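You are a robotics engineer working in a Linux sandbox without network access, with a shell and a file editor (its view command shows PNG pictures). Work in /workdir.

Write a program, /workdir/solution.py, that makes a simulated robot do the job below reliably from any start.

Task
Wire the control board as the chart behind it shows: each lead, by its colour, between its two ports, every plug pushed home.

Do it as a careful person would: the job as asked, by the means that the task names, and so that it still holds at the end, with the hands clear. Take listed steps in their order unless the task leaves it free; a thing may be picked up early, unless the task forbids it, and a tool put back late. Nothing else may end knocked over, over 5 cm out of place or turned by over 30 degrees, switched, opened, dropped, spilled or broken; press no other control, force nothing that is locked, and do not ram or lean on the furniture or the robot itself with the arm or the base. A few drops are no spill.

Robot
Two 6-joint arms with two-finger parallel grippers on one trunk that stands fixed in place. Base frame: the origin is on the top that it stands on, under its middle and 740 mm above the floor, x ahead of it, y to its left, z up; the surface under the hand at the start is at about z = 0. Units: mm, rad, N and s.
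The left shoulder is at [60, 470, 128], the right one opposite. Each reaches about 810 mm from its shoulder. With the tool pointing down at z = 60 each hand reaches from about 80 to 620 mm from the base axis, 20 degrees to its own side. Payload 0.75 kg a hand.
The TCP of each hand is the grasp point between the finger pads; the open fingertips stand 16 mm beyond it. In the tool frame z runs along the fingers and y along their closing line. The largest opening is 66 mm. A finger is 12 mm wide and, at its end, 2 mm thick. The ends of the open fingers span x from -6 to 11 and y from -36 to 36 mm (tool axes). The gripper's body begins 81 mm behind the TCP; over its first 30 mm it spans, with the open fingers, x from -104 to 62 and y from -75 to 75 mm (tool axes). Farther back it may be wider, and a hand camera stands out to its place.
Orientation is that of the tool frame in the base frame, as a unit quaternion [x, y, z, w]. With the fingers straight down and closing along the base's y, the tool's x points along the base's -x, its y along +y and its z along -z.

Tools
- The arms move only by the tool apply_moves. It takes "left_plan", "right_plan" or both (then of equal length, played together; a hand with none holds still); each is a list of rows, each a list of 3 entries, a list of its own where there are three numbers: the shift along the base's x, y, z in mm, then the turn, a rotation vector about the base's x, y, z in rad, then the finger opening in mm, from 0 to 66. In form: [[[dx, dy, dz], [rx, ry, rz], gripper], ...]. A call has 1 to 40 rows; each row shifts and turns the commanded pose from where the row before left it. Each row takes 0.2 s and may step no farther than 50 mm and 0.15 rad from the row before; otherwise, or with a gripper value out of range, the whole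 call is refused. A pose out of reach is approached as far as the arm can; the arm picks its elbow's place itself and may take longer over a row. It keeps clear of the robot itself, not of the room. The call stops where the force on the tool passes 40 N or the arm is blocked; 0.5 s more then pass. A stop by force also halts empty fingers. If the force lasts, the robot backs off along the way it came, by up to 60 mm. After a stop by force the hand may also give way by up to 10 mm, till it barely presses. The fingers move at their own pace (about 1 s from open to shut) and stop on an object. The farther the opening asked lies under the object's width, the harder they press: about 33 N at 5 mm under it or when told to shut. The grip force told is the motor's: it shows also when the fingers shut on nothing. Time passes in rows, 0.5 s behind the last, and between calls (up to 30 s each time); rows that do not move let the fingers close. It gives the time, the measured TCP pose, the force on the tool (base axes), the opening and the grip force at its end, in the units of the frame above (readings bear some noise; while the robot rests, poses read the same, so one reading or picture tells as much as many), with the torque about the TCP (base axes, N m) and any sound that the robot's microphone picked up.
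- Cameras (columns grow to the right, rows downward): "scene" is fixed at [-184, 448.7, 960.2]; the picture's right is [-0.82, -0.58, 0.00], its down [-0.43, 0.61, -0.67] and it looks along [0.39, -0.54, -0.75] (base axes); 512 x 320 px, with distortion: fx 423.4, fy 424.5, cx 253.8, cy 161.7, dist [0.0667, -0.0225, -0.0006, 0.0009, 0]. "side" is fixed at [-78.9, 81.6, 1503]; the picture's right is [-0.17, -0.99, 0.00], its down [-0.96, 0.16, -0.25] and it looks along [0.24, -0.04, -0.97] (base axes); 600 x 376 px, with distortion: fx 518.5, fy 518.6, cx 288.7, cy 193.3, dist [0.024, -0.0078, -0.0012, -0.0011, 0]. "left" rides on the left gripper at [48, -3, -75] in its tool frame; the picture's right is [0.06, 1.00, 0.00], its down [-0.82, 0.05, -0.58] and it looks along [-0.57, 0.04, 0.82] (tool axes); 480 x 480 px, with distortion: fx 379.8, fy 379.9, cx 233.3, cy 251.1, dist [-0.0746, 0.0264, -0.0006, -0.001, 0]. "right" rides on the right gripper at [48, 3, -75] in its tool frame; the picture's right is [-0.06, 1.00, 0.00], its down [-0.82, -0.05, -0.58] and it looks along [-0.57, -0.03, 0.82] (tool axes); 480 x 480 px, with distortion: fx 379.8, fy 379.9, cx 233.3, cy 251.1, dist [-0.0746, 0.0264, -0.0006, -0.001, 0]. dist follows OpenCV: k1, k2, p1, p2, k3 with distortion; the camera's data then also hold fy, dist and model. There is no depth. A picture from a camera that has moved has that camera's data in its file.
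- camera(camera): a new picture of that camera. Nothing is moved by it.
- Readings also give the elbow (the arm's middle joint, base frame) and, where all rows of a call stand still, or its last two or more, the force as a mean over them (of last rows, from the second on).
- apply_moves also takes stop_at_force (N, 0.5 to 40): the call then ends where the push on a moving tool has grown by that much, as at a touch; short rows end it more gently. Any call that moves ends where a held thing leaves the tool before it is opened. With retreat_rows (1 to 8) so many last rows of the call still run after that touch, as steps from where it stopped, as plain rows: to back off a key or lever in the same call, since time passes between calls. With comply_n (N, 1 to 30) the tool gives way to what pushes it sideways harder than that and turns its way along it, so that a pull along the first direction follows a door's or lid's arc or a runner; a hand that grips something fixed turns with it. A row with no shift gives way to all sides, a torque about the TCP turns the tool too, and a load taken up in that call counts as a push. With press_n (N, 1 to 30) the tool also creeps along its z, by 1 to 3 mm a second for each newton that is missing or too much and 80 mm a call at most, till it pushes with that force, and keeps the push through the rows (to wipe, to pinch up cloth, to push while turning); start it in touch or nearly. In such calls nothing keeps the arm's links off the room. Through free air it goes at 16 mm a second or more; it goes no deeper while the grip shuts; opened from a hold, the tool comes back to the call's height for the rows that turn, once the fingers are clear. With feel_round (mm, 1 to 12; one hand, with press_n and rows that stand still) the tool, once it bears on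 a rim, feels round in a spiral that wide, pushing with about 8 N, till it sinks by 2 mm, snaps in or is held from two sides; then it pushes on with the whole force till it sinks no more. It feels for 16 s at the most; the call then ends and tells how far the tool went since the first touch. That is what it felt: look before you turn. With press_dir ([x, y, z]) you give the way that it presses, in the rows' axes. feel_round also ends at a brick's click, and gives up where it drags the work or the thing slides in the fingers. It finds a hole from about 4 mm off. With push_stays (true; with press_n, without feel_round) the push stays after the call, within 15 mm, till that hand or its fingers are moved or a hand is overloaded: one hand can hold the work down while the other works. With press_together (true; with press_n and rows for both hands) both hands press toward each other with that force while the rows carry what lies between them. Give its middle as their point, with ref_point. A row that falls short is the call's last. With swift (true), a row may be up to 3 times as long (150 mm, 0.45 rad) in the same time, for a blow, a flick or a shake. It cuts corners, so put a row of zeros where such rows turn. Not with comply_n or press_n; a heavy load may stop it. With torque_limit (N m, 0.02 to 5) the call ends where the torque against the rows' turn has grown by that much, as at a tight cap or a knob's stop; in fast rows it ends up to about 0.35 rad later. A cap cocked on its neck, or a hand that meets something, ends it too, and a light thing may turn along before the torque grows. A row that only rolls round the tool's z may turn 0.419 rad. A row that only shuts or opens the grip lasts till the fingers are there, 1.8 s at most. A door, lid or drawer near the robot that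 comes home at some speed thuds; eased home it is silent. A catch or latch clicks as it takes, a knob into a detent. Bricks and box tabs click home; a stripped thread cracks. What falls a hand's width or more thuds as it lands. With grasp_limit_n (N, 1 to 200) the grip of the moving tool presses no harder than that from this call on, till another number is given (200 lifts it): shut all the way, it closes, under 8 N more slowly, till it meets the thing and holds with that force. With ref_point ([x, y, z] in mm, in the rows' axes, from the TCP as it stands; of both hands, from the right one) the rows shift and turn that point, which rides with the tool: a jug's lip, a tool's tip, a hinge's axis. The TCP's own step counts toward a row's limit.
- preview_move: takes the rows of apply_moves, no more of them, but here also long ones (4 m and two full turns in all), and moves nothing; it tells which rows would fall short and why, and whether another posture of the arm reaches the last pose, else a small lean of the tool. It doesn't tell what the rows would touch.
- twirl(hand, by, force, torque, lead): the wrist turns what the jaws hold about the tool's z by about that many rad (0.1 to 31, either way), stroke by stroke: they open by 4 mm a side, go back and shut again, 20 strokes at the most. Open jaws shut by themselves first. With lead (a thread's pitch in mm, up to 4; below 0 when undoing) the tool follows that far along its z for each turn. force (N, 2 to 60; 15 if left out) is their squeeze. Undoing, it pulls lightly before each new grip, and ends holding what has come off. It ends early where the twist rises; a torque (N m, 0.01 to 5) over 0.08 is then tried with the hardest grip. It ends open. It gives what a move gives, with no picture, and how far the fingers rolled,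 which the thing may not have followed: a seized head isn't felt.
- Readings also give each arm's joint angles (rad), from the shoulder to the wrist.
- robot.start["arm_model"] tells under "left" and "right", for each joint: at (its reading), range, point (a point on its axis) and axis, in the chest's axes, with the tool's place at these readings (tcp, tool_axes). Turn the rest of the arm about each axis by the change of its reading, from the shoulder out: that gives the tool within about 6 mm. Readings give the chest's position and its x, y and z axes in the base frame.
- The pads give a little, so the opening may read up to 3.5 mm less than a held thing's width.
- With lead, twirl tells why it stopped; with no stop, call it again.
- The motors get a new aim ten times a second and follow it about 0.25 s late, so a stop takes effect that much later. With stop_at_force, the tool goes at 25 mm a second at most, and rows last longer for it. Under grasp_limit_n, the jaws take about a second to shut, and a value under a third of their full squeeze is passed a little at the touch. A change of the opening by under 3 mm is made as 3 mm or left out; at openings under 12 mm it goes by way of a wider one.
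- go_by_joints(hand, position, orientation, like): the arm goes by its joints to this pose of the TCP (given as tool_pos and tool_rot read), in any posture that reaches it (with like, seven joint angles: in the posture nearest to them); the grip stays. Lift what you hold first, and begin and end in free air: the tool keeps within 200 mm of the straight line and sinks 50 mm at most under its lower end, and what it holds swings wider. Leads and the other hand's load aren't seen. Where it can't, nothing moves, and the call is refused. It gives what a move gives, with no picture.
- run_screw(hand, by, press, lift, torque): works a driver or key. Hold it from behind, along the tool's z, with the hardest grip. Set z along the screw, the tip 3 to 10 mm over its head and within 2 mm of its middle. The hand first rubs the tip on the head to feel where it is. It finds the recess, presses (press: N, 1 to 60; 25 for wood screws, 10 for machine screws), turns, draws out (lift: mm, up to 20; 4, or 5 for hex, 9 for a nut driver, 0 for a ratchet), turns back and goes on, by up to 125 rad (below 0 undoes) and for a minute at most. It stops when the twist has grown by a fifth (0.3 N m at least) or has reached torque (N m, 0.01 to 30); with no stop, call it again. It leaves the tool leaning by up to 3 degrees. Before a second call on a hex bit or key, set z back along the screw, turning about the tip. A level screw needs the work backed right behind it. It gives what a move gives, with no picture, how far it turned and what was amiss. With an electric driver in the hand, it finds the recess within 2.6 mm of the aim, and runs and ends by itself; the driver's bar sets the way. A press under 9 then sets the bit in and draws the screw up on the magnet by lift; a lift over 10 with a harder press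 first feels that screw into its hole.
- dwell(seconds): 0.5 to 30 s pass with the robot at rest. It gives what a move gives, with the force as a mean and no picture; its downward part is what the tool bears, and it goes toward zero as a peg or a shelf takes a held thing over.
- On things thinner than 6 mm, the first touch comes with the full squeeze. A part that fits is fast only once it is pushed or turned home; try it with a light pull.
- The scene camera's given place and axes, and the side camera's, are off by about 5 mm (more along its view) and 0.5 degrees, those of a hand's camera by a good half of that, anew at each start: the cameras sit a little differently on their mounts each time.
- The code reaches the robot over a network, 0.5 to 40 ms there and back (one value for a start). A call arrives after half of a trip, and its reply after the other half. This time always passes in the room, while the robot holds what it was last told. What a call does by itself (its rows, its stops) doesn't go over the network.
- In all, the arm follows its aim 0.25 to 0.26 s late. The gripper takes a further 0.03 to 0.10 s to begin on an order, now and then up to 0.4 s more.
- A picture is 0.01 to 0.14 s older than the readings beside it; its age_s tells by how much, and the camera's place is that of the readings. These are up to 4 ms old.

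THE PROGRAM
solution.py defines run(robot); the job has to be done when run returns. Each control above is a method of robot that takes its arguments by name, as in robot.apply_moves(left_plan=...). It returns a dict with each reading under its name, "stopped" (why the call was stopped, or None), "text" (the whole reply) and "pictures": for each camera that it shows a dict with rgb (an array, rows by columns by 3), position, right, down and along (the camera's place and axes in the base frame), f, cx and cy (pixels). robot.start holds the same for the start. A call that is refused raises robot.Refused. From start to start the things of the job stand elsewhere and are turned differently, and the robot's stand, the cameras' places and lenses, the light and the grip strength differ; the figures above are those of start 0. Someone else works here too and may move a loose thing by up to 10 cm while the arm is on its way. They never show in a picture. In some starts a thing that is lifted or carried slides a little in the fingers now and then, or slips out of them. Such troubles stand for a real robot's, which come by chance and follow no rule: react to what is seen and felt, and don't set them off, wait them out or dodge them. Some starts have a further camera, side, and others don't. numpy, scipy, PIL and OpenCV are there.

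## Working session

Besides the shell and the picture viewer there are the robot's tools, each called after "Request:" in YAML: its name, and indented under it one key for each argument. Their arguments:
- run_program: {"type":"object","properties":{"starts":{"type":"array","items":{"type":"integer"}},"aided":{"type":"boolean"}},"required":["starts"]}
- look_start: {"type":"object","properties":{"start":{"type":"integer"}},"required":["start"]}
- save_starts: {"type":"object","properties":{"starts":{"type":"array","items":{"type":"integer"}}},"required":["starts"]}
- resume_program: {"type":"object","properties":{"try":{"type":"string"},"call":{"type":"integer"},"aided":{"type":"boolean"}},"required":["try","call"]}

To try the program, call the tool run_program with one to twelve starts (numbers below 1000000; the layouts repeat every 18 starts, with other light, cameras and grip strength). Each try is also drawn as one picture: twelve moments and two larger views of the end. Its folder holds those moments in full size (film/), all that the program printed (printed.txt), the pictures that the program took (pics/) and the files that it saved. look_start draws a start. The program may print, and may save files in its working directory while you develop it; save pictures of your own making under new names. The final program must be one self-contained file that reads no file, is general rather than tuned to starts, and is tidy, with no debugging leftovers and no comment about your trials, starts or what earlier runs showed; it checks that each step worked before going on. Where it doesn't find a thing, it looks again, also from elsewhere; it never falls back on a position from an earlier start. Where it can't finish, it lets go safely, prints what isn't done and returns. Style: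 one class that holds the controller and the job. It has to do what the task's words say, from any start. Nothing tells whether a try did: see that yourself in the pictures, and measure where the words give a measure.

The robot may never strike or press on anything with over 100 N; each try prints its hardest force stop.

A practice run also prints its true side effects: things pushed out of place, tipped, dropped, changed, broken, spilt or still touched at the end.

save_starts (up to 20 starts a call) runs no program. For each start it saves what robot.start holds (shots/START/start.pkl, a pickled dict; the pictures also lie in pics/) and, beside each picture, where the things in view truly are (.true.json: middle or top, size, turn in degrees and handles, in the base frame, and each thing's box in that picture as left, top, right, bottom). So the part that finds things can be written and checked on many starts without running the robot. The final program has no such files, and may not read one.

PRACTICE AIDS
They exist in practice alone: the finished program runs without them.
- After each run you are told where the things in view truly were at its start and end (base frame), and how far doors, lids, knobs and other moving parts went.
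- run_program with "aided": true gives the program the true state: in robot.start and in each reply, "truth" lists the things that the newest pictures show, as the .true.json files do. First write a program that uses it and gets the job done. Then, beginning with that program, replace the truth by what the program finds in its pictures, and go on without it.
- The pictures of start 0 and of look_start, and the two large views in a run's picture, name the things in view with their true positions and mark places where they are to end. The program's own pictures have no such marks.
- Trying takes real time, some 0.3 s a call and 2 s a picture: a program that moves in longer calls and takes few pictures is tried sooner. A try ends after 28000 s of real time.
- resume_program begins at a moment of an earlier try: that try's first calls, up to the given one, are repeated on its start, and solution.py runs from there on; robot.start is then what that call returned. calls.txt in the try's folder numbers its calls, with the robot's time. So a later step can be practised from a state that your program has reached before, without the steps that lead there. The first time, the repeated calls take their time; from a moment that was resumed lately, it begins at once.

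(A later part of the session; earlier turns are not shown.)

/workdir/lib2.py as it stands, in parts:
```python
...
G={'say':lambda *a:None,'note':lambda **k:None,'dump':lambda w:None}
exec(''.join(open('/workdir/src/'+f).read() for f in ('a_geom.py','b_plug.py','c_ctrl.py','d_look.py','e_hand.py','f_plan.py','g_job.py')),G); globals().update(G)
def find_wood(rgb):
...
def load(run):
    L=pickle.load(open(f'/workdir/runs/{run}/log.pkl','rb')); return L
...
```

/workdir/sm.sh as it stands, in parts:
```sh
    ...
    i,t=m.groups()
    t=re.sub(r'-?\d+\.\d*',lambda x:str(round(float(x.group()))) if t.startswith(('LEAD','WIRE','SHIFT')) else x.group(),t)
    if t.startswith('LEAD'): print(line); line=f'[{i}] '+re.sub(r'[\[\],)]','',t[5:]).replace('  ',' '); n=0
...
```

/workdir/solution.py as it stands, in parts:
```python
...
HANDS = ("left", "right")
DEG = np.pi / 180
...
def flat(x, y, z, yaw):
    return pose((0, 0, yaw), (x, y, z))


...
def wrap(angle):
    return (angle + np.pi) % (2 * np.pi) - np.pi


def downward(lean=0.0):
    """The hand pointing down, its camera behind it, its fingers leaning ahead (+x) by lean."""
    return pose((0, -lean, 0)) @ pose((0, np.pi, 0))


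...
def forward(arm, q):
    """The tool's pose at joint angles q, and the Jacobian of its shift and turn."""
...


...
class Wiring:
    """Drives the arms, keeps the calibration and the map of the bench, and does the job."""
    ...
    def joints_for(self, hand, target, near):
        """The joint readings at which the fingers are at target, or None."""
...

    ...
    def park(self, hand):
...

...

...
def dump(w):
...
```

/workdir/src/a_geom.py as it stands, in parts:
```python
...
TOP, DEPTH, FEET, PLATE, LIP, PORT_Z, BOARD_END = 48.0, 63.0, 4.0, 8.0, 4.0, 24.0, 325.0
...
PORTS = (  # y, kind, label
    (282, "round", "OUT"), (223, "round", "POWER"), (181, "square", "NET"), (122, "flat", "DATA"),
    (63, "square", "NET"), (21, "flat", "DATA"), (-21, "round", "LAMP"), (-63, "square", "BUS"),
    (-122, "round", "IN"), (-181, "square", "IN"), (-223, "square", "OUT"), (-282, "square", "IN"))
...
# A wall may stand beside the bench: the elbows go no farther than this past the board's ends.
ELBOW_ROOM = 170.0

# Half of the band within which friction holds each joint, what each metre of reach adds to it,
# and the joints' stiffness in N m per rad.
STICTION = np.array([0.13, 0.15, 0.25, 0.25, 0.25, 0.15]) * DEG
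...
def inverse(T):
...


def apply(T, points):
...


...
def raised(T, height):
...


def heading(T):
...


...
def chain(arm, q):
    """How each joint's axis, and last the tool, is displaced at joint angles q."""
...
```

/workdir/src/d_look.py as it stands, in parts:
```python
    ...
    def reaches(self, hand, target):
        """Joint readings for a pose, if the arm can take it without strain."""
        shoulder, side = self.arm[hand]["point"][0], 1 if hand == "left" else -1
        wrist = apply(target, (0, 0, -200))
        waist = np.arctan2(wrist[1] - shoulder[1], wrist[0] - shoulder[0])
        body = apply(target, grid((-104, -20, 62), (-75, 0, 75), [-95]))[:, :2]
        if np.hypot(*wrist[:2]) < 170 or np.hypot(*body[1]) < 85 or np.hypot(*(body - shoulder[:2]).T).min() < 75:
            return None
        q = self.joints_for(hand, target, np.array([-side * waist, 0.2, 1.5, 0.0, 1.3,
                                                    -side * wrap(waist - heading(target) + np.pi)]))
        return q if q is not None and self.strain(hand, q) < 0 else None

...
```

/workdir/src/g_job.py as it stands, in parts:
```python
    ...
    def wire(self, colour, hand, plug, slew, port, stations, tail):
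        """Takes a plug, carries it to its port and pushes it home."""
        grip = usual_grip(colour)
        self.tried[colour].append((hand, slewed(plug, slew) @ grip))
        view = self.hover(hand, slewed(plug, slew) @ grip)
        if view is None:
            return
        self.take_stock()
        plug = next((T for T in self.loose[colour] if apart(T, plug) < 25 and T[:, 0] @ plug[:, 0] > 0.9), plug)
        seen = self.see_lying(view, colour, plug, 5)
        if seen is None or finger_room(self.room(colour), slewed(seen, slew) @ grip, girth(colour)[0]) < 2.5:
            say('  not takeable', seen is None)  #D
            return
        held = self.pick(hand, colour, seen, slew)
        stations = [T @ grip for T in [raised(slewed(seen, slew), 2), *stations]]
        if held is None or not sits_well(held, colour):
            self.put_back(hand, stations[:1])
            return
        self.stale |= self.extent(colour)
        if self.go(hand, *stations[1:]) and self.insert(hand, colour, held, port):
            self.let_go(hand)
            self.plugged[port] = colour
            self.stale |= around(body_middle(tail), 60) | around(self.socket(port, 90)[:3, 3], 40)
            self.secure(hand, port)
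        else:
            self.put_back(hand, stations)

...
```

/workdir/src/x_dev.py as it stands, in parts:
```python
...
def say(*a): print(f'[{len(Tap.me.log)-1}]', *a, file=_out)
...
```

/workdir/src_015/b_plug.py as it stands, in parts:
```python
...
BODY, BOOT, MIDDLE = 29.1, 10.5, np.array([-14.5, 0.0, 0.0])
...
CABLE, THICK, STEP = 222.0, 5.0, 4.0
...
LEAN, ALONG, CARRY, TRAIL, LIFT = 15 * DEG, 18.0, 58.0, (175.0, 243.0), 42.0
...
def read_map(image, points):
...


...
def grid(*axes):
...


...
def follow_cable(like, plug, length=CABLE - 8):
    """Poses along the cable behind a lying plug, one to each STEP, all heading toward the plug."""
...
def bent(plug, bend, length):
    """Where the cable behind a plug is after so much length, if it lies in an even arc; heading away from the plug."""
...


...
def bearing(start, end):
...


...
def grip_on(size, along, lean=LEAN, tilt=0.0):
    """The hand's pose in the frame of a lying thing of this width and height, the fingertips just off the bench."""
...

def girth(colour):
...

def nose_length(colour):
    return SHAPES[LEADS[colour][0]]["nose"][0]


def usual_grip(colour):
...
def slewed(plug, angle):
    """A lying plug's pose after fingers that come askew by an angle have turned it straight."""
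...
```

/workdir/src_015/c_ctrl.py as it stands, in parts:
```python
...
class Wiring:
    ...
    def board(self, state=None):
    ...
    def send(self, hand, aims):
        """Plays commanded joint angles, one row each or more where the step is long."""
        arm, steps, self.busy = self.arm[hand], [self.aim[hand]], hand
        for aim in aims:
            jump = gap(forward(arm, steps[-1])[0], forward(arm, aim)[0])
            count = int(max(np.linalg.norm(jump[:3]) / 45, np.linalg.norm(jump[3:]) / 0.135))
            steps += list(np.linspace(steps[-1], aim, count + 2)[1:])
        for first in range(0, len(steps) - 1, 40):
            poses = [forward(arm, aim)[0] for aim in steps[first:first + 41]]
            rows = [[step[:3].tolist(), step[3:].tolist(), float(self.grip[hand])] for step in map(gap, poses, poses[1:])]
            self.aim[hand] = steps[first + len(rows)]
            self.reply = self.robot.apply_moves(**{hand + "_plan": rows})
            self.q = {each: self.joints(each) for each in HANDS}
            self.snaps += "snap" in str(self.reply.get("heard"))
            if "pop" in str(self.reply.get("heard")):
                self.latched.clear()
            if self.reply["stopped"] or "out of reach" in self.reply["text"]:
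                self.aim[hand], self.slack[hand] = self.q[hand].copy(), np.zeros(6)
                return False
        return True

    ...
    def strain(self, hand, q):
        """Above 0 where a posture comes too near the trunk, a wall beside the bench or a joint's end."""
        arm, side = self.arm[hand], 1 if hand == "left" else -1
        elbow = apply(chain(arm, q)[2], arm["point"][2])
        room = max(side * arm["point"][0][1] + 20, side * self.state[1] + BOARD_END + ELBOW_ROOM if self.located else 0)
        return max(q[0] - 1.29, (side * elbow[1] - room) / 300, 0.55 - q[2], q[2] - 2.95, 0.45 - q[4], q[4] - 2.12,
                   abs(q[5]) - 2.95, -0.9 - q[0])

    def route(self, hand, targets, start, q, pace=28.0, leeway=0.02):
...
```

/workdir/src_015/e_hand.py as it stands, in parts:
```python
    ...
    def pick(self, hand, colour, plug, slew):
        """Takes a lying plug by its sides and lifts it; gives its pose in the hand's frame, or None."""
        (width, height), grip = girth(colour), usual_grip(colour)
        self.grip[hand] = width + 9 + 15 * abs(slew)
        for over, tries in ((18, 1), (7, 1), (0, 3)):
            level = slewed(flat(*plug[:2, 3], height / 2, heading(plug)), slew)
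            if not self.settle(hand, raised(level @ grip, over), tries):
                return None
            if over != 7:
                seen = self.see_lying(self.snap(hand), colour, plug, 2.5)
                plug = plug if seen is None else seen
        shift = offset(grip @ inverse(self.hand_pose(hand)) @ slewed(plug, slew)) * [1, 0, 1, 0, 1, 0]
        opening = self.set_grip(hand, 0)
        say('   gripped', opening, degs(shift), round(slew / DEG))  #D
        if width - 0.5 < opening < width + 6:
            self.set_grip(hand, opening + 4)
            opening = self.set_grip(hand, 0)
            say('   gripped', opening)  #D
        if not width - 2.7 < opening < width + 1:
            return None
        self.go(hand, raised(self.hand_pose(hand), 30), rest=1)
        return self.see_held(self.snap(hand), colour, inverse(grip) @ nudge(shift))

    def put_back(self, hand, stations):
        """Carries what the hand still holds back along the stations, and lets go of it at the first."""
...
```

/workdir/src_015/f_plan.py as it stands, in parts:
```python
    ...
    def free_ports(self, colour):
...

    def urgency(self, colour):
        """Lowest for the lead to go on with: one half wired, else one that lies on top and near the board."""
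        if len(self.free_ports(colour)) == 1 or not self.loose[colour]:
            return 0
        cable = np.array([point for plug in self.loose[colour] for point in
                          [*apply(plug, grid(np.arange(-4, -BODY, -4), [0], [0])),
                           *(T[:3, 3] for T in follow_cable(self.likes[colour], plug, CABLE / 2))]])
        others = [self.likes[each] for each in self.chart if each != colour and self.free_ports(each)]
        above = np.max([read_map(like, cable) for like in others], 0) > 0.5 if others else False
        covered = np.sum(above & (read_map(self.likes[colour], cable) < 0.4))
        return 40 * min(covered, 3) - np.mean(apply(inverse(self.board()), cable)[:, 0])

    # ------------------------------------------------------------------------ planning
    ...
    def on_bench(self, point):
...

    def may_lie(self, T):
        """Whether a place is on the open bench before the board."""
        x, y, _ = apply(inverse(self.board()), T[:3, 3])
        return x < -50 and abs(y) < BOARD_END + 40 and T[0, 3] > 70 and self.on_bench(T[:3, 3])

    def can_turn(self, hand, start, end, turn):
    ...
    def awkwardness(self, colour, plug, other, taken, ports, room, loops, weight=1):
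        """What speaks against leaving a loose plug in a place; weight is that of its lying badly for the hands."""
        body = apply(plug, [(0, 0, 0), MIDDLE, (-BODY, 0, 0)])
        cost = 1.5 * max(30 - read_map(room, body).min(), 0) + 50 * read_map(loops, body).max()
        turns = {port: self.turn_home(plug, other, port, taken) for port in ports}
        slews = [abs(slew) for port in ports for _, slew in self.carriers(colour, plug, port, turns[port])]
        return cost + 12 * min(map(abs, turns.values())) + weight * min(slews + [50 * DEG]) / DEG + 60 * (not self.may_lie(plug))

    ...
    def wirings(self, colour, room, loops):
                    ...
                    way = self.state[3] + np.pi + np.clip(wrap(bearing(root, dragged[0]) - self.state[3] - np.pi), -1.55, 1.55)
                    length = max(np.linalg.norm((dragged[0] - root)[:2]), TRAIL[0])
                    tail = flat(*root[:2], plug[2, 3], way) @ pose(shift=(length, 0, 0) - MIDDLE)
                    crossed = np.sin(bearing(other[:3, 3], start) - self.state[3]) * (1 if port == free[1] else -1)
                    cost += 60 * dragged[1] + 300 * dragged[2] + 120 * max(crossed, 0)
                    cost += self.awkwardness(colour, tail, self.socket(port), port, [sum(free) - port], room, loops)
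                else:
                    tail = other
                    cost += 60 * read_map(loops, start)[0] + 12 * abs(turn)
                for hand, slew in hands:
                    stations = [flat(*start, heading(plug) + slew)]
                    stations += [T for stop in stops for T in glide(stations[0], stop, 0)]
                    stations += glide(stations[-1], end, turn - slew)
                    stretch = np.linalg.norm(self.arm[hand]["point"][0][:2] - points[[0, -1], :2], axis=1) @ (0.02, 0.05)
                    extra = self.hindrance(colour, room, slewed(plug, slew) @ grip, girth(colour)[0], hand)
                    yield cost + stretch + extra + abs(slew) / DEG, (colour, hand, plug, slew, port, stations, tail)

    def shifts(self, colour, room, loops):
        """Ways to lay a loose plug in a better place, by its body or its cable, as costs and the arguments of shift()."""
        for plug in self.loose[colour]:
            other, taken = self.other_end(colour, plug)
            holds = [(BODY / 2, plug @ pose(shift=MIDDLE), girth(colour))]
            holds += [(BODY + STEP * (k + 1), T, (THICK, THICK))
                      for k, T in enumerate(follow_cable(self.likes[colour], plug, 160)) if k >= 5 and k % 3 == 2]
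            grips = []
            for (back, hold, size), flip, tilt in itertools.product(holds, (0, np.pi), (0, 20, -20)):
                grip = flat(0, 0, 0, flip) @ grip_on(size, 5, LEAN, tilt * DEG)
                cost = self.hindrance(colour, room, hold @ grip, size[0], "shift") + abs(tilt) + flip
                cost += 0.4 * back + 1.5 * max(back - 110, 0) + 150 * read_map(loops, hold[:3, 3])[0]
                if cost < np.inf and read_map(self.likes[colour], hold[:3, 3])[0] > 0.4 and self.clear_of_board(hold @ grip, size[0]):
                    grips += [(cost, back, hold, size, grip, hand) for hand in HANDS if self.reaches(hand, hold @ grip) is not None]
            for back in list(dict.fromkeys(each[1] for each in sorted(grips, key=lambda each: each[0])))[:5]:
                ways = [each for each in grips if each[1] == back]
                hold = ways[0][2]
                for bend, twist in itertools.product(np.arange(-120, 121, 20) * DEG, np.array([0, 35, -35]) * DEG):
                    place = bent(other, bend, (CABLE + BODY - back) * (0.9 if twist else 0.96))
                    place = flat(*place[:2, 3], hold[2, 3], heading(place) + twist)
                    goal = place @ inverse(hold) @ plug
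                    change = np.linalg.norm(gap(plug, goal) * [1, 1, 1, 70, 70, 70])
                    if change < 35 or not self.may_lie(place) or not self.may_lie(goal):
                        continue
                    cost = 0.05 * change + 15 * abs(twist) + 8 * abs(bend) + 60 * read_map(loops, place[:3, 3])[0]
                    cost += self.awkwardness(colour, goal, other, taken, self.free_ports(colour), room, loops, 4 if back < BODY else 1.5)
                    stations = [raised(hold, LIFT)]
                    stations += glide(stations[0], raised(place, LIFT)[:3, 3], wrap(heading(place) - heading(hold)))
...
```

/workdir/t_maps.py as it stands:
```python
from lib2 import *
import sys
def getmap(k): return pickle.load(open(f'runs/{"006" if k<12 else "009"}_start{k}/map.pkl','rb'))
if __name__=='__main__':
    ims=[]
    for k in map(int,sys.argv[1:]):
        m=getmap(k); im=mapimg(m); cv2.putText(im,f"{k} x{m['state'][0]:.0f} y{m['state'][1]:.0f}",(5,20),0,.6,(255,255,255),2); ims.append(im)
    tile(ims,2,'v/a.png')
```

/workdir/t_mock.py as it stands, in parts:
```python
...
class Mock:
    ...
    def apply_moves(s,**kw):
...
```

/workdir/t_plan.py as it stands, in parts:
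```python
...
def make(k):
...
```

```bash
cd /workdir && cat > src/e9.py <<'E'


def run(robot):
    w = Wiring(robot); R = []
    for h in HANDS: w.park(h)
    for hand, bearings, leans, heights in (('right', (-70, -50, -25, 0, 25), (15,), (16, 70, 240)), ('left', (50, 0), (15,), (16,))):
        sh = w.arm[hand]['point'][0]; side = 1 if hand == 'left' else -1
        for b, lean, z, yaw in itertools.product(bearings, leans, heights, range(-180, 180, 20)):
            if z != 16 and b not in (-50, 0): continue
            r0 = 260 if abs(b) < 60 else 220
            def at(r): return flat(r * np.cos(b * DEG), r * np.sin(b * DEG), z, (b + yaw) * DEG) @ downward(lean * DEG)
            waist = np.arctan2(*(at(r0)[:2, 3] - sh[:2])[::-1])
            q = w.joints_for(hand, at(r0), np.array([-side * waist, 0.2, 1.5, 0, 1.3, side * wrap((b + yaw) * DEG - waist)]))
            if q is None: continue
            poses = [forward(w.arm[hand], a)[0] for a in np.linspace(w.aim[hand], q, 8)] + [at(r) for r in range(r0 - 8, 30, -8)]
            rows = [[s[:3].tolist(), s[3:].tolist(), 66.0] for s in map(gap, poses, poses[1:])]
            try: t = robot.preview_move(**{hand + '_plan': rows})['text']
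            except robot.Refused as e: t = 'REFUSED ' + str(e)
            R.append((hand, b, lean, z, yaw, poses, q, t))
    _pickle.dump(R, open('prev.pkl', 'wb')); print(len(R))
E
cat src/{a_geom,b_plug,c_ctrl,d_look,e_hand,f_plan,g_job,x_dev,e9}.py > solution.py && python -m py_compile solution.py
```

```text
(no output)
```

Request:
run_program:
  starts: [5]
  aided: true

```text
start 5: the program ran to its end; ended at 8 s after 177 calls; force stops 0; side effects: none; picture: runs/017_start5/film.png
truly, at the start (base frame, mm): red lead middle [242.0, 37.0, 3.0]; red plug middle [239.0, 168.0, 6.0], turned 1.0 degrees; red plug middle [246.0, -94.0, 6.0], turned -179.0 degrees; blue lead middle [122.0, -15.0, 3.0]; blue plug middle [164.0, 110.0, 7.0], turned -19.0 degrees; blue plug middle [79.0, -141.0, 7.0], turned 161.0 degrees; white lead middle [294.0, 56.0, 3.0]; white plug middle [285.0, 186.0, 6.0], turned 4.0 degrees; white plug middle [304.0, -74.0, 6.0], turned -176.0 degrees; orange lead middle [323.0, -319.0, 4.0]; orange plug middle [339.0, -188.0, 6.0], turned -3.0 degrees; orange plug middle [324.0, -449.0, 6.0], turned 177.0 degrees; yellow lead middle [288.0, -431.0, 3.0]; yellow plug middle [329.0, -305.0, 7.0], turned -18.0 degrees; yellow plug middle [246.0, -557.0, 7.0], turned 162.0 degrees; green lead middle [202.0, -339.0, 3.0]
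truly, at the end (base frame, mm): red lead middle [242.0, 37.0, 3.0]; red plug middle [239.0, 168.0, 6.0], turned 1.0 degrees; red plug middle [246.0, -94.0, 6.0], turned -179.0 degrees; blue lead middle [122.0, -15.0, 3.0]; blue plug middle [164.0, 110.0, 7.0], turned -19.0 degrees; blue plug middle [79.0, -141.0, 7.0], turned 161.0 degrees; white lead middle [294.0, 56.0, 3.0]; white plug middle [285.0, 186.0, 6.0], turned 4.0 degrees; white plug middle [304.0, -74.0, 6.0], turned -176.0 degrees; orange lead middle [323.0, -319.0, 4.0]; orange plug middle [339.0, -188.0, 6.0], turned -3.0 degrees; orange plug middle [324.0, -449.0, 6.0], turned 177.0 degrees; yellow lead middle [288.0, -431.0, 3.0]; yellow plug middle [329.0, -305.0, 7.0], turned -18.0 degrees; yellow plug middle [246.0, -557.0, 7.0], turned 162.0 degrees; green lead middle [202.0, -339.0, 3.0]
175
```

```bash
cd /workdir && cat > t_prev2.py <<'E'
from t_plan import *
import re,collections
R=pickle.load(open('runs/017_start5/prev.pkl','rb'))
T=collections.defaultdict(dict); M=collections.defaultdict(dict); f,w,m=make(5)
for hand,b,lean,z,yaw,poses,q,t in R:
    m=re.search(r'\(row (\d+): ([^;]*); short by ([\d.]+)',t); r0=260 if abs(b)<60 else 220
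    ok=[r for r in range(r0,30,-6) if w.reaches(hand,flat(r*np.cos(b*DEG),r*np.sin(b*DEG),z,(b+yaw)*DEG)@downward(lean*DEG)) is not None]
    M[hand,b,lean,z][yaw]=f'{min(ok):3d} ' if ok else '  - '
    if not m: T[hand,b,lean,z][yaw]='  ok'; continue
    k=int(m[1]); r=r0-8*(k-7)+float(m[3])
    T[hand,b,lean,z][yaw]=(f'{r:3.0f}' if k>7 else '  -')+('b' if 'body' in m[2] else 'j' if 'joint' in m[2] else '?')
print(' '*22,' '.join(f'{y:4d}' for y in range(-180,180,20)))
for k,v in T.items(): print(f'{str(k):22s}',' '.join(v.get(y,'    ') for y in range(-180,180,20))); print(f'{"   model":22s}',' '.join(M[k].get(y,'    ') for y in range(-180,180,20)))
print(set(re.search(r'\(row (\d+): ([^;]*);',r[-1])[2] for r in R if '(row' in r[-1]))
E
python3 t_prev2.py
```

```text
                       -180 -160 -140 -120 -100  -80  -60  -40  -20    0   20   40   60   80  100  120  140  160
('right', -70, 15, 16)   -b 221b 209b 206b 216b   -b   -b   -b        -b   -b   -b   -b   -b   -b   -b   -b   -b
   model                 -    -    -    -    -    -    -    -         -    -    -    -    -    -    -    -    - 
('right', -50, 15, 16) 152b 142b 140b 147b 160b 179b      226b 247b   -b   -b   -b   -b 256b 237b 214b 190b 169b
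   model               176  170  170  176  188  206       248    -    -    -    -    -    -  254  236  212  194 
('right', -50, 15, 70) 152b 142b 140b 147b 160b 179b      226b 247b 260b   -b   -b   -b 256b 236b 214b 190b 169b
   model               176  170  170  176  188  206       248    -    -    -    -    -    -  254  236  212  194 
('right', -50, 15, 240) 152b 142b 140b 146b 160b 179b      226b 247b 260b   -b   -b   -b 256b 236b 214b 191b 169b
   model               176  170  170  176  188  206       248    -    -    -    -    -    -  254  236  212  194 
('right', -25, 15, 16) 117b 117b 124b 136b 152b 222j 190b 206b 218b 225b 225b 219b 206b 190b 171b 152b 136b 123b
   model               164  158  146  158  176    -  212  230  242  242  242  236  224  212  194  176  158  158 
('right', 0, 15, 16)   118b 126b 140b 157b 182j 195b 210b 222b 227b 225b 217b 203b 186b 166b 148b 132b 121b 116b
   model               164  158  170  188  254  224  236  248  254  248  242  230  212  194  176  158  152  158 
('right', 0, 15, 70)   118b 126b 139b 157b 182j 195b 210b 222b 227b 225b 217b 203b 186b 166b 148b 132b 121b 116b
   model               164  158  170  188  254  224  236  248  254  248  242  230  212  194  176  158  152  158 
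('right', 0, 15, 240)                                          227b 225b 217b 203b 186b 166b 148b 132b 121b 116b
   model                                                       254  248  242  230  212  194  176  158  152  158 
('right', 25, 15, 16)                                            -b   -b 247b 224b 200b 178b 160b 148b          
   model                                                         -    -    -  260  242  218  200  188           
('left', 50, 15, 16)   151b 168b 191b 214b 237b 256b   -b   -b   -b 261b 244b 222b      175b 156b 143b 137b 140b
   model               176  194  212  236  254    -    -    -    -    -    -  248       206  188  176  170  170 
('left', 0, 15, 16)    115b 113b 119b 131b 148b 167b 186b 203b 217b 225b 226b 220b 208b 192b 181j 153b 136b 123b
   model               164  158  152  158  176  194  212  230  242  248  254  248  236  224  254  188  170  158 
{'joint 6 at its end (1 is at the shoulder)', "the arm would meet the robot's body"}
```

```bash
cd /workdir && python3 - <<'E'
def rep(f,a,b):
    s=open('src/'+f).read(); assert s.count(a)==1,(f,a,s.count(a)); open('src/'+f,'w').write(s.replace(a,b))
rep('c_ctrl.py','''        """Above 0 where a posture comes too near the trunk, a wall beside the bench or a joint's end."""
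        arm, side = self.arm[hand], 1 if hand == "left" else -1
        elbow = apply(chain(arm, q)[2], arm["point"][2])
        room = max(side * arm["point"][0][1] + 20, side * self.state[1] + BOARD_END + ELBOW_ROOM if self.located else 0)
        return max(q[0] - 1.29, (side * elbow[1] - room) / 300, 0.55 - q[2], q[2] - 2.95, 0.45 - q[4], q[4] - 2.12,
                   abs(q[5]) - 2.95, -0.9 - q[0])
''','''        """Above 0 where a posture comes too near the trunk, the shoulder, a wall beside the bench or a joint's end."""
        arm, side = self.arm[hand], 1 if hand == "left" else -1
        links = chain(arm, q)
        elbow, tool = apply(links[2], arm["point"][2]), links[-1] @ arm["tool"]
        room = max(side * arm["point"][0][1] + 20, side * self.state[1] + BOARD_END + ELBOW_ROOM if self.located else 0)
        out = tool[:2, 3] - arm["point"][0][:2]
        camera_outside = (1 + tool[:2, 0] @ out / np.linalg.norm(out)) / 2
        nearest = np.interp(tool[2, 3], *SHOULDER_ROOM) - 45 * camera_outside ** 2
        return max((side * elbow[1] - room) / 300, (nearest - np.linalg.norm(out)) / 300, q[0] - 1.29, -0.9 - q[0],
                   0.55 - q[2], q[2] - 2.95, 0.45 - q[4], q[4] - 2.12, abs(q[5]) - 2.95)
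''')
rep('a_geom.py','''ELBOW_ROOM = 170.0
''','''ELBOW_ROOM = 170.0
# Heights of a hand, and how far it then has to keep from the axis of its own shoulder.
SHOULDER_ROOM = (16, 70, 140, 190), (207, 188, 110, 0)
''')
rep('d_look.py','''        body = apply(target, grid((-104, -20, 62), (-75, 0, 75), [-95]))[:, :2]
        if np.hypot(*wrist[:2]) < 170 or np.hypot(*body[1]) < 85 or np.hypot(*(body - shoulder[:2]).T).min() < 75:
''','''        if np.hypot(*wrist[:2]) < 170 or np.hypot(*apply(target, (-104, 0, -95))[:2]) < 75:
''')
rep('c_ctrl.py','''            self.reply = self.robot.apply_moves(**{hand + "_plan": rows})
            self.q =''','''            try:
                self.reply = self.robot.apply_moves(**{hand + "_plan": rows})
            except self.robot.Refused:
                self.aim[hand] = steps[first]
                say('REFUSED')  #D
                return False
            self.q =''')
# tails near the shoulders
rep('f_plan.py','''    def may_lie(self, T):
        """Whether a place is on the open bench before the board."""
        x, y, _ = apply(inverse(self.board()), T[:3, 3])
        return x < -50 and abs(y) < BOARD_END + 40 and T[0, 3] > 70 and self.on_bench(T[:3, 3])
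''','''    def cornered(self, T):
        """By how much a place is too near a shoulder for the hands to work there."""
        return max(200 - min(np.linalg.norm(self.arm[hand]["point"][0][:2] - T[:2, 3]) for hand in HANDS), 0)

    def may_lie(self, T):
        """Whether a place is on the open bench before the board."""
        x, y, _ = apply(inverse(self.board()), T[:3, 3])
        return x < -50 and abs(y) < BOARD_END + 40 and T[0, 3] > 70 and self.on_bench(T[:3, 3]) and self.cornered(T) < 25
''')
rep('f_plan.py','''        cost = 1.5 * max(30 - read_map(room, body).min(), 0) + 50 * read_map(loops, body).max()
''','''        cost = 1.5 * max(30 - read_map(room, body).min(), 0) + 100 * read_map(loops, body).max() + 2.5 * self.cornered(plug)
''')
# far holds
rep('f_plan.py','''follow_cable(self.likes[colour], plug, 160)) if k >= 5''','''follow_cable(self.likes[colour], plug, 132)) if k >= 5''')
rep('f_plan.py','''                    place = bent(other, bend, (CABLE + BODY - back) * (0.9 if twist else 0.96))
''','''                    place = bent(other, bend, (CABLE + BODY - back) * (0.9 if twist else 0.97) - (0 if taken is None else 8))
''')
rep('f_plan.py','''                for bend, twist in itertools.product(np.arange(-120, 121, 20) * DEG, np.array([0, 35, -35]) * DEG):
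''','''                for bend, twist in grid(np.arange(-120, 121, 20), (0, 35, -35) if back < 125 else [0]) * DEG:
''')
# cable under a wired loop
rep('f_plan.py','''    def urgency(self, colour):''','''    def cable(self, colour, plug, length):
        """Points along a lying plug and so much of its cable, one to each STEP."""
        return np.array([*apply(plug, grid(np.arange(-STEP, -BODY, -STEP), [0], [0])),
                         *(T[:3, 3] for T in follow_cable(self.likes[colour], plug, length))])

    def covered(self, colour, points, others):
        """Which of these points of a lead have one of the others lying over them."""
        above = np.max([read_map(self.likes[each], points) for each in others] + [np.zeros(len(points))], 0) > 0.5
        return above & (read_map(self.likes[colour], points) < 0.4)

    def caught(self, colour, plug):
        """How far behind a plug's front its cable last runs under a wired lead; 0 if it doesn't."""
        points = self.cable(colour, plug, 140)
        middles = (points[1:] + points[:-1]) / 2
        wired = [each for each in self.chart if not self.free_ports(each)]
        under = self.covered(colour, points[1:], wired) | self.covered(colour, middles, wired)
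        return STEP * (2 + np.flatnonzero(under).max()) if under.any() else 0

    def urgency(self, colour):''')
rep('f_plan.py','''        cable = np.array([point for plug in self.loose[colour] for point in
                          [*apply(plug, grid(np.arange(-4, -BODY, -4), [0], [0])),
                           *(T[:3, 3] for T in follow_cable(self.likes[colour], plug, CABLE / 2))]])
        others = [self.likes[each] for each in self.chart if each != colour and self.free_ports(each)]
        above = np.max([read_map(like, cable) for like in others], 0) > 0.5 if others else False
        covered = np.sum(above & (read_map(self.likes[colour], cable) < 0.4))
        return 40 * min(covered, 3) - np.mean(apply(inverse(self.board()), cable)[:, 0])
''','''        points = np.vstack([self.cable(colour, plug, CABLE / 2) for plug in self.loose[colour]])
        covered = self.covered(colour, points, [each for each in self.chart if each != colour and self.free_ports(each)])
        return 40 * min(covered.sum(), 3) - np.mean(apply(inverse(self.board()), points)[:, 0])
''')
rep('f_plan.py','''                    cost += 60 * read_map(loops, start)[0] + 12 * abs(turn)
''','''                    cost += 60 * read_map(loops, start)[0] + 400 * (self.caught(colour, plug) > 0) + 12 * abs(turn)
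''')
rep('f_plan.py','''            grips = []
            for (back''','''            grips, caught = [], self.caught(colour, plug)
            for (back''')
rep('f_plan.py','''150 * read_map(loops, hold[:3, 3])[0]
''','''100 * read_map(loops, hold[:3, 3])[0] + 300 * (back < caught)
''')
# pitched plugs
rep('e_hand.py','''        (width, height), grip = girth(colour), usual_grip(colour)
        self.grip[hand] = width + 9 + 15 * abs(slew)
        for over, tries in ((18, 1), (7, 1), (0, 3)):
            level = slewed(flat(*plug[:2, 3], height / 2, heading(plug)), slew)
            if not''','''        width = girth(colour)[0]
        self.grip[hand] = width + 9 + 15 * abs(slew)
        for over, tries in ((18, 1), (7, 1), (0, 3)):
            level, pitch = slewed(lying(plug, colour), slew), np.clip(np.arcsin(plug[2, 0]), -18 * DEG, 12 * DEG)
            grip = grip_on(girth(colour), ALONG, LEAN + pitch)
            if abs(pitch) < 6 * DEG or self.reaches(hand, level @ grip) is None:
                grip = usual_grip(colour)
            if not''')
rep('b_plug.py','''def nose_length(colour):''','''def lying(plug, colour):
    """A plug's pose if it lay flat on the bench."""
    return flat(*plug[:2, 3], girth(colour)[1] / 2, heading(plug))


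def nose_length(colour):''')
rep('g_job.py','''raised(slewed(seen, slew), 2)''','''raised(slewed(lying(seen, colour), slew), 3)''')
rep('g_job.py','''            self.put_back(hand, stations[:1])
''','''            self.tried[colour].append((HANDS[hand == "left"], stations[0]))
            self.put_back(hand, stations[:1])
''')
E
./sm.sh 015_start9; ./sm.sh 015_start5 | cut -c1-330
```

```text
[67] white -35 321 90 -33 24 -90 t 154 | SHIFT 48 left 5 inf g2.0
[85] white -26 -1 -84 -78 292 108 t 191 | WIRE 97 left 3 0 g15.0 P S p3:1.0:0.4
[126] white -13 -34 -30 t 254 | WIRE 58 left 5 12 g15.0 P S p5:0.83:0.2
[163] green -17 -360 -72 -122 -91 102 t 302 | WIRE 112 right 10 0 g15.0 P S p10:0.86:0.6
[197] green -2 -365 -42 t 348 | SHIFT 135 right 5 inf g2.0
[216] green -223 -354 -126 t 397 | WIRE 78 right 11 24
[219] green -227 -354 -120 t 409 | SHIFT 84 right 16 inf g16.7 <blocked [-0.3 0.7 2.1] [0.2, 1.4, 13.5]>
[233] green -222 -340 -114 t 437 | WIRE 63 right 11 12 g15.0 P S p11:1.0:1.
[268] orange -91 -345 -102 -62 -56 84 t 490 | WIRE 149 right 8 0 g11.6 P S p8:0.5:1.
[306] orange -49 61 48 t 550 | WIRE 111 left 6 0 <not takeable False>
[315] orange -49 61 48 t 581 | WIRE 112 right 6 0 g11.6 P S p6:1.0:0.7
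[350] red -131 296 90 -139 4 -102 t 637 | WIRE 54 left 0 0 g11.6 P S p0:1.0:0.3
[382] red -173 84 -108 t 679 | WIRE 56 left 1 0 g11.6 P P S p1:1.0:1.
[430] yellow -176 -320 -96 -182 -34 84 t 738 | WIRE 62 right 9 0 g15.0 P S p9:1.0:0.5
[463] yellow -193 -7 108 t 782 | WIRE 63 right 7 0 g15.0 P P P P S p7:1.0:0.1
[538] blue -228 -27 -96 -209 266 84 t 865 | WIRE 60 left 2 0 g15.0 P S p2:1.0:0.2
[571] blue -223 15 -126 t 906 | WIRE 67 left 4 0 g15.0 P P S p4:1.0:0.2 p0:0.96:0.2 p1:0.87:0.8 p2:1.0:0.1 p3:1.0:-0.6 p4:1.0:0.2 p5:0.97:-0.8 p5:0.92:0.4 p6:0.96:0.9 p7:1.0:-0. p8:0.51:1.1 p9:1.0:0.4 p10:0.88:0.3 p11:1.0:0.7 <END t 1021.5 snaps 12 [0, 1, 2, 3, 4, 5, 6, 7, 8, 9, 10, 11]>

[62] orange -47 -328 -95 -29 -35 85 t 119 | WIRE 92 right 8 0 g11.4 P S p8:0.52:1.5
[95] orange -32 17 37 t 164 | WIRE 38 right 6 0 g11.4 P P S p6:1.0:0.7
[142] white -87 345 91 -67 48 -89 t 220 | WIRE 53 right 5 0 g15.0 P P S p5:0.8:0.1
[188] white -104 228 73 t 278 | SHIFT 70 right 5 inf g2.9
[206] white -182 175 91 t 318 | SHIFT 54 left 16 inf g15.0
[226] white -116 201 67 t 363 | WIRE 55 left 3 0 g15.0 P S p3:0.98:0.2
[265] yellow -129 -428 -113 -36 -157 67 t 423 | WIRE 50 right 7 0 g15.0 P S p7:1.0:0.4
[297] yellow -165 -261 -101 t 462 | WIRE 69 right 9 24 g15.0 P S p9:1.0:0.5
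[335] red -134 30 -83 -129 318 73 t 512 | WIRE 62 left 0 0 g11.4 P S p0:1.0:0.7
[368] red -164 81 -101 t 561 | WIRE 63 left 1 0 g11.4 P p1:0.96:-5.2 S p1:0.96:0.4
[420] green -198 -339 -107 -138 -57 73 t 623 | WIRE 190 right 10 0 g15.0 P S p10:0.88:0.3
[453] green -204 -400 -119 t 664 | SHIFT 185 right 5 inf g2.7
[469] green -201 -361 -113 t 695 | SHIFT 201 right 5 inf <!! right OOR: row 16 (row 16: the arm would meet the robot's>
[472] green -201 -362 -113 t 706 | SHIFT 210 right 5 inf <!! right OOR: row 2 (row 2: the arm would meet the robot's b> <blocked [-0.2 -0. 4.3] [-0.5, -1.8, 4.8]>
[479] green -196 -368 -101 t 723 | SHIFT 152 right 5 inf <!! right OOR: row 1 (row 1: the arm would meet the robot's b> <blocked [-0.7 -0.2 8.9] [0.2, -0.8, 3.7]>
[487] green -201 -362 -113 t 738 | SHIFT 210 right 5 inf <!! right OOR: row 19 (row 19: the arm would meet the robot's>
[490] green -196 -366 -101 t 752 | SHIFT 258 right 5 inf <!! right OOR: row 17 (row 17: the arm would meet the robot's>
[493] green -201 -361 -113 t 765 | SHIFT 178 right 5 inf g3.0
[516] blue -200 262 67 -298 -13 -113 t 810 | SHIFT 27 left 16 inf g15.0
[535] blue -297 -18 -107 -100 141 1 t 860 | WIRE 118 left 2 0 g15.0 P P P S p2:1.0:0.1
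[590] blue -264 71 -149 t 926 | SHIFT 67 left 5 inf g2.2
[608] blue -203 18 -107 t 964 | SHIFT 59 right 16 inf g16.6 <blocked [-0.8 0.1 2.2] [1.3, 0.6, 9.3]>
[627] blue -156 13 -83 t 1004 | WIRE 53 right 4 0 g15.0 P P p4:1.0:-4.2 S p4:1.0:0. p0:1.0:0.8 p1:0.92:0.4 p2:1.0:0.1 p3:0.98:0.1 p4:1.0:-0. p5:0.82:0.3 p6:1.0:0.7 p7:1.0:0.5 p8:0.5:1.5 p9:1.0:0.5 p10:0.88:0.4
[729] green -193 -344 -107 t 1136 | SHIFT 197 right 5 inf <!! right OOR: row 4 (row 4: the arm would meet the robot's b> <blocked [ 1.3 0.1 10.7] [0.2, -1.2, 2.5]>
[735] green -196 -343 -113 t 1153 | SHIFT 204 right 5 inf <!! right OOR: row 1 (row 1: the arm would meet the robot's b> <blocked [ 0.7 0.2 11.2] [-1.2, -1.5, 4.1]>
[742] green -194 -343 -113 t 1168 | SHIFT 208 right 5 inf g2.5
[759] green -216 -264 -101 t 1200 | SHIFT 68 right 5 inf <!! right OOR: row 2 (row 2: the arm would meet the robot's b> <blocked [0.6 0.5 6.8] [0.0, -0.8, 3.5]>
[766] green -217 -265 -101 t 1216 | SHIFT 75 right 5 inf g2.7
[783] green -210 -271 133 t 1244 | SHIFT 185 right 5 inf g0.0 <!! heard: pop>
[797] green -82 -152 -47 t 1276 | SHIFT 170 right 5 inf g0.8
[813] green -168 -135 49 t 1310 | SHIFT 152 right 5 inf <!! right OOR: row 1 (row 1: the arm would meet the robot's b> <blocked [-0.4 0.7 6.3] [-0.2, -0.2, 4.7]> p0:1.0:0.7 p0:0.96:0.9 p1:0.9:0.3 p1:0.94:0.8 p2:1.0:-0.2 p2:1.0:0.3 p3:0.98:0.1 p3:0.98:0.2 p4:1.0:0. p4:1.0:0.3 p5:0.77:0.2 p5:0.8:0.2 p6:1.0:0.7 p6:1.0:0.8 p7:1.0:0.
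[1030] green -169 -136 49 -78 -152 31 t 1549 | WIRE 206 right 11 0 g12.0
[1044] green -165 -137 49 -77 -151 31 t 1569 | SHIFT 61 right 16 337 g12.0
[1060] green -83 -343 -59 -79 -156 61 t 1597 | WIRE 197 right 11 0 g12.0 <!! row 1 (right hand): FORCE at 53 N ;>
[1076] green -82 -345 -59 -82 -157 61 t 1619 | SHIFT 51 right 5 318 g2.0
[1094] green -158 -94 79 -93 -280 -41 t 1654 | WIRE 45 right 11 0 <not takeable True>
[1098] green -159 -92 79 -91 -284 -41 t 1664 | WIRE 109 right 10 0 g15.0 P S p10:0.86:0.4
[1131] green -106 -285 -47 t 1705 | WIRE 29 right 11 0 g15.0 <no route> <no route> <no route> <no route> <no route> <no route> <no route> <no route> <no route> <no route> <no route> <no route> <no route> <no route> <no route> <no route>
[1158] green -102 -285 -47 t 1735 | WIRE 149 right 11 0 g15.0 <no route> <no route> <no route> <no route> <no route> <no route> <no route> <no route> <no route> <no route> <no route> <no route> <no route> <no route> <no route> <no route> p0:0.94:0.9 p1:0.94:0.9 p2:1.0:0.1 p3:0.98:0.1 p4:1.0:0.3 p5:0.81:0.2 p6:1.0:0.8 p7:1.0:0.5 
```

```bash
cd /workdir && python3 t_plan2.py 015_start5:420 015_start5:453 015_start9:306 015_start9:268
```

```text
   015_start5:420 ['green:SHIFT r 16.0 c33/465 6.9s'] 7.0
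   015_start5:453 ['green:SHIFT r 5.0 c238/inf 1.1s'] 1.1
   015_start9:306 ['orange:SHIFT r 5.0 c76/511 5.5s'] 5.6
   015_start9:268 ['orange:r8 c199 s0'] 1.6
```

View /workdir/v/a.png

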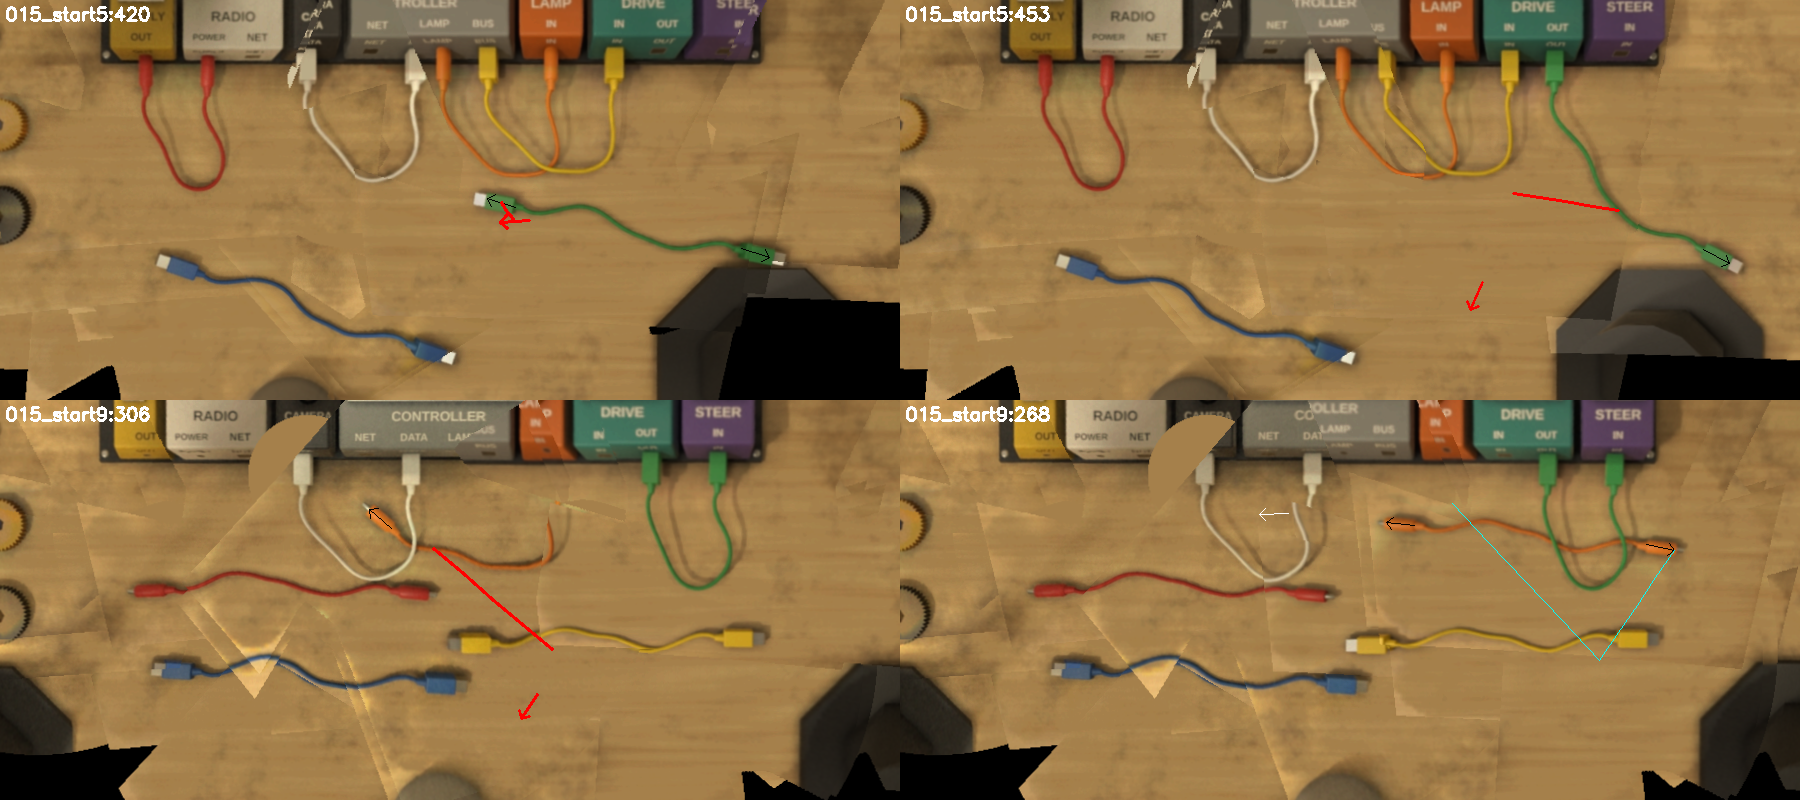

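```bash
cd /workdir && grep -h -A1 "LEAD" runs/015_start9/out.txt | head -8 | cut -c1-200; grep -h -A1 "LEAD" runs/014_start0/out.txt | head -4 | cut -c1-200; cat > t_tail.py <<'E'
from lib2 import *
import re,glob
D=[]
for f in sorted(glob.glob('runs/01[4-9]*/out.txt')+glob.glob('runs/02*/out.txt')):
    L=[l for l in open(f) if re.search(r'\] +(LEAD|WIRE|SHIFT)',l)]
    num=lambda s:np.array([float(x) for x in re.findall(r'-?\d+\.\d*',s)])
    for a,b,c in zip(L,L[1:],L[2:]):
        if 'LEAD' in a and 'WIRE' in b and 'LEAD' in c and a.split()[2]==c.split()[2]:
            P=num(a.split(' t ')[0]).reshape(-1,3); Q=num(c.split(' t ')[0]).reshape(-1,3)
            if len(P)!=2 or len(Q)!=1: continue
            port=int(b.split()[4]); S=num(b[b.rindex('['):]).reshape(-1,2)
            k=np.linalg.norm(P[:,:2]-S[0],axis=1).argmin(); D.append((f[5:-8],a.split()[2],P[k],P[1-k],port,S,Q[0]))
print(len(D))
def predict(d,p):
    _,_,A,B,port,S,Q=d; y=PORTS[port][0]; pts=np.array([A[:2],*S[1:-1][-1:],(-46,y),(-40,y)]); tail=B[:2].copy()
    for pt in np.concatenate([np.linspace(a,b,8) for a,b in zip(pts,pts[1:])]):
        l=np.linalg.norm(tail-pt); tail=pt+(tail-pt)*np.clip(l,p[0],p[1])/l
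    root=np.array([-p[2],y]); a=np.clip(wrap(bearing(root,tail)-np.pi),-p[3],p[3])
    return root-(p[4]-p[5]*a*a)*np.array([np.cos(a),np.sin(a)]),a
from scipy.optimize import least_squares
r=least_squares(lambda p:np.concatenate([predict(d,p)[0]-d[-1][:2] for d in D]),[200,255,40,1.6,250,25],loss='soft_l1',f_scale=10); print(r.x,np.sqrt(np.mean(r.fun**2)))
for d in D:
    t,a=predict(d,r.x); print(d[0],d[1],'old',d[5][-1]-d[-1][:2],'new',t-d[-1][:2],'a',round(a/DEG),'head',round(np.degrees(wrap(d[-1][2]*DEG-np.pi-a))))
E
python3 t_tail.py
```

```text
[67] LEAD white [array([-35.2, 321.3,  90.4]), array([-33.2,  23.7, -89.6])] t 153.9
[67]  SHIFT 48 left 5.0 inf [-36.4 268.3 -62.9 239.8 -72.1 292. ] 101.39474637301606
--
[85] LEAD white [array([-25.7,  -1.2, -83.6]), array([-77.8, 292.4, 108.4])] t 191.2
[85]  WIRE 97 left 3 0 [-77.8 292.4 -54.  -69. ]
--
[126] LEAD white [array([-12.7, -34.5, -29.6])] t 253.6
[126]  WIRE 58 left 5 12 [-12.7 -34.5   0.  122. ]
[64] LEAD white [array([-54.3, 268. ,  89.6]), array([-30.2, -28.3, -90.4])] t 118.8
[64]  WIRE 110 right 3 [-54.3 268.  -54.  -68.5]
--
[95] LEAD white [array([-12.7, -78.9, -48.4])] t 159.8
54
[171.24 312.22 201.21  34.56  97.93 -28.01] 47.423447899876116
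014_start0 white old [-41.3  10.4] new [-7.47 22.3 ] a 135 head -4
014_start0 blue old [ 1.  24.6] new [4.82 5.79] a -76 head 28
014_start0 red old [ -8.5 -21.4] new [-38.62  33.61] a 107 head 1
014_start13 green old [18.6 -5.4] new [  0.5  -11.76] a -109 head 13
014_start13 red old [ 22.4 -36.4] new [ 6.28 16.54] a 104 head -25
014_start13 yellow old [ -6.3 -23.5] new [-3.45 10.33] a -62 head 14
014_start13 blue old [-5.6 -9. ] new [ 3.67 -4.42] a 69 head -33
014_start13 white old [-18.4 -24.5] new [27.96  2.85] a -118 head 5
014_start16 green old [104.   76.4] new [72.78 26.41] a -111 head 39
014_start16 yellow old [-12.6 -61.9] new [26.58 11.47] a -101 head 29
014_start16 white old [ -18.8 -360.9] new [ -52.03 -420.02] a -102 head 24
014_start16 blue old [-2.3 38.4] new [1.72 4.12] a 77 head -29
014_start16 red old [9.9 5.3] new [-1.83 22.05] a 113 head -17
014_start16 orange old [-4.9 24.4] new [18.54  8.41] a 115 head -19
014_start2 orange old [ 51.5 -36.7] new [-1.9  29.23] a 116 head -26
014_start2 green old [ 5.9 16. ] new [17.61 20.78] a -120 head -17
014_start2 white old [-30.4 -79.2] new [ -4.6  -77.96] a 129 head 15
014_start2 blue old [-17.7  18. ] new [0.88 6.29] a 80 head -31
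014_start2 yellow old [-6.3 17. ] new [-0.06 16.38] a -60 head 24
014_start3 green old [-25.6  -0.3] new [ 1.1  -9.51] a -134 head 3
014_start3 blue old [ -6.8 -50.5] new [-3.72 13.27] a -57 head 22
014_start3 red old [ 46.  -28.5] new [12.51 19.01] a 102 head -35
014_start3 yellow old [-32.8  -0.1] new [ -5.2  -21.26] a 117 head 10
014_start3 orange old [-73.   -2.2] new [ -7.1  -30.51] a 122 head 11
014_start3 white old [-71.7  -5.3] new [-79.86   1.62] a -100 head -25
014_start9 red old [ 28.8 -29.3] new [ 7.04 19.01] a 109 head -25
014_start9 orange old [ 48.7 -40. ] new [-14.02  26.64] a 111 head -27
014_start9 blue old [-7. -5.] new [5.79 3.53] a 83 head -29
014_start9 green old [-17.8 -22.5] new [ -6.36 -11.57] a -119 head 11
015_start10 red old [-22.5   2.2] new [-15.41   6.35] a 130 head -10
015_start10 white old [-5.6  6.7] new [ 9.44 14.82] a -121 head -11
015_start10 orange old [ 1.8 18.1] new [-4.03 17.8 ] a 119 head -11
015_start10 green old [13.9 -3.9] new [21.68  2.99] a -103 head 25
015_start10 yellow old [  3.  -41.8] new [0.35 4.6 ] a -72 head 24
015_start10 blue old [ 3.2 27.3] new [ 2.63 13.49] a -60 head 24
015_start3 green old [-25.1  10.6] new [0.93 1.69] a -134 head -3
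015_start3 white old [83.7 29. ] new [54.18  2.85] a -112 head 41
015_start3 orange old [-59.5  20. ] new [-2.59 -3.55] a 122 head -1
015_start3 red old [33.5 12.4] new [ 9.8  17.62] a 102 head -30
015_start3 yellow old [ 6.5 21.5] new [35.45 -8.62] a 112 head -28
015_start3 blue old [-14.5  -0.2] new [-2.51  5.83] a -64 head 23
015_start5 orange old [-21.6  52.1] new [21.63 36.37] a -137 head -6
015_start5 white old [22.4 46.6] new [-25.76 -18.14] a -111 head 3
015_start5 yellow old [ 70.2 -54. ] new [17.56 11.28] a 106 head -27
015_start5 red old [17.9 10.8] new [12.36 15.69] a 105 head -26
015_start5 green old [5.9 5. ] new [5.91 8.11] a 91 head -30
015_start5 blue old [ 16.3 -42.1] new [  7.79 -13.31] a 66 head -35
015_start5 green old [  52.5 -127.6] new [  78.5  -119.07] a 134 head -1
015_start9 white old [-41.3 -34.5] new [  1.08 -19.18] a 137 head 13
015_start9 green old [-51.8 -49.5] new [ -2.64 -31.45] a 139 head 0
015_start9 orange old [-4.9  9.9] new [21.39 -1.69] a -134 head 2
015_start9 red old [ 30.8 -36.4] new [12.93 14.39] a 103 head -30
015_start9 yellow old [ -5.8 -56.7] new [14.86  3.51] a -97 head 26
015_start9 blue old [-12.9  -1.9] new [ 1.08 10.91] a 83 head -28
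```

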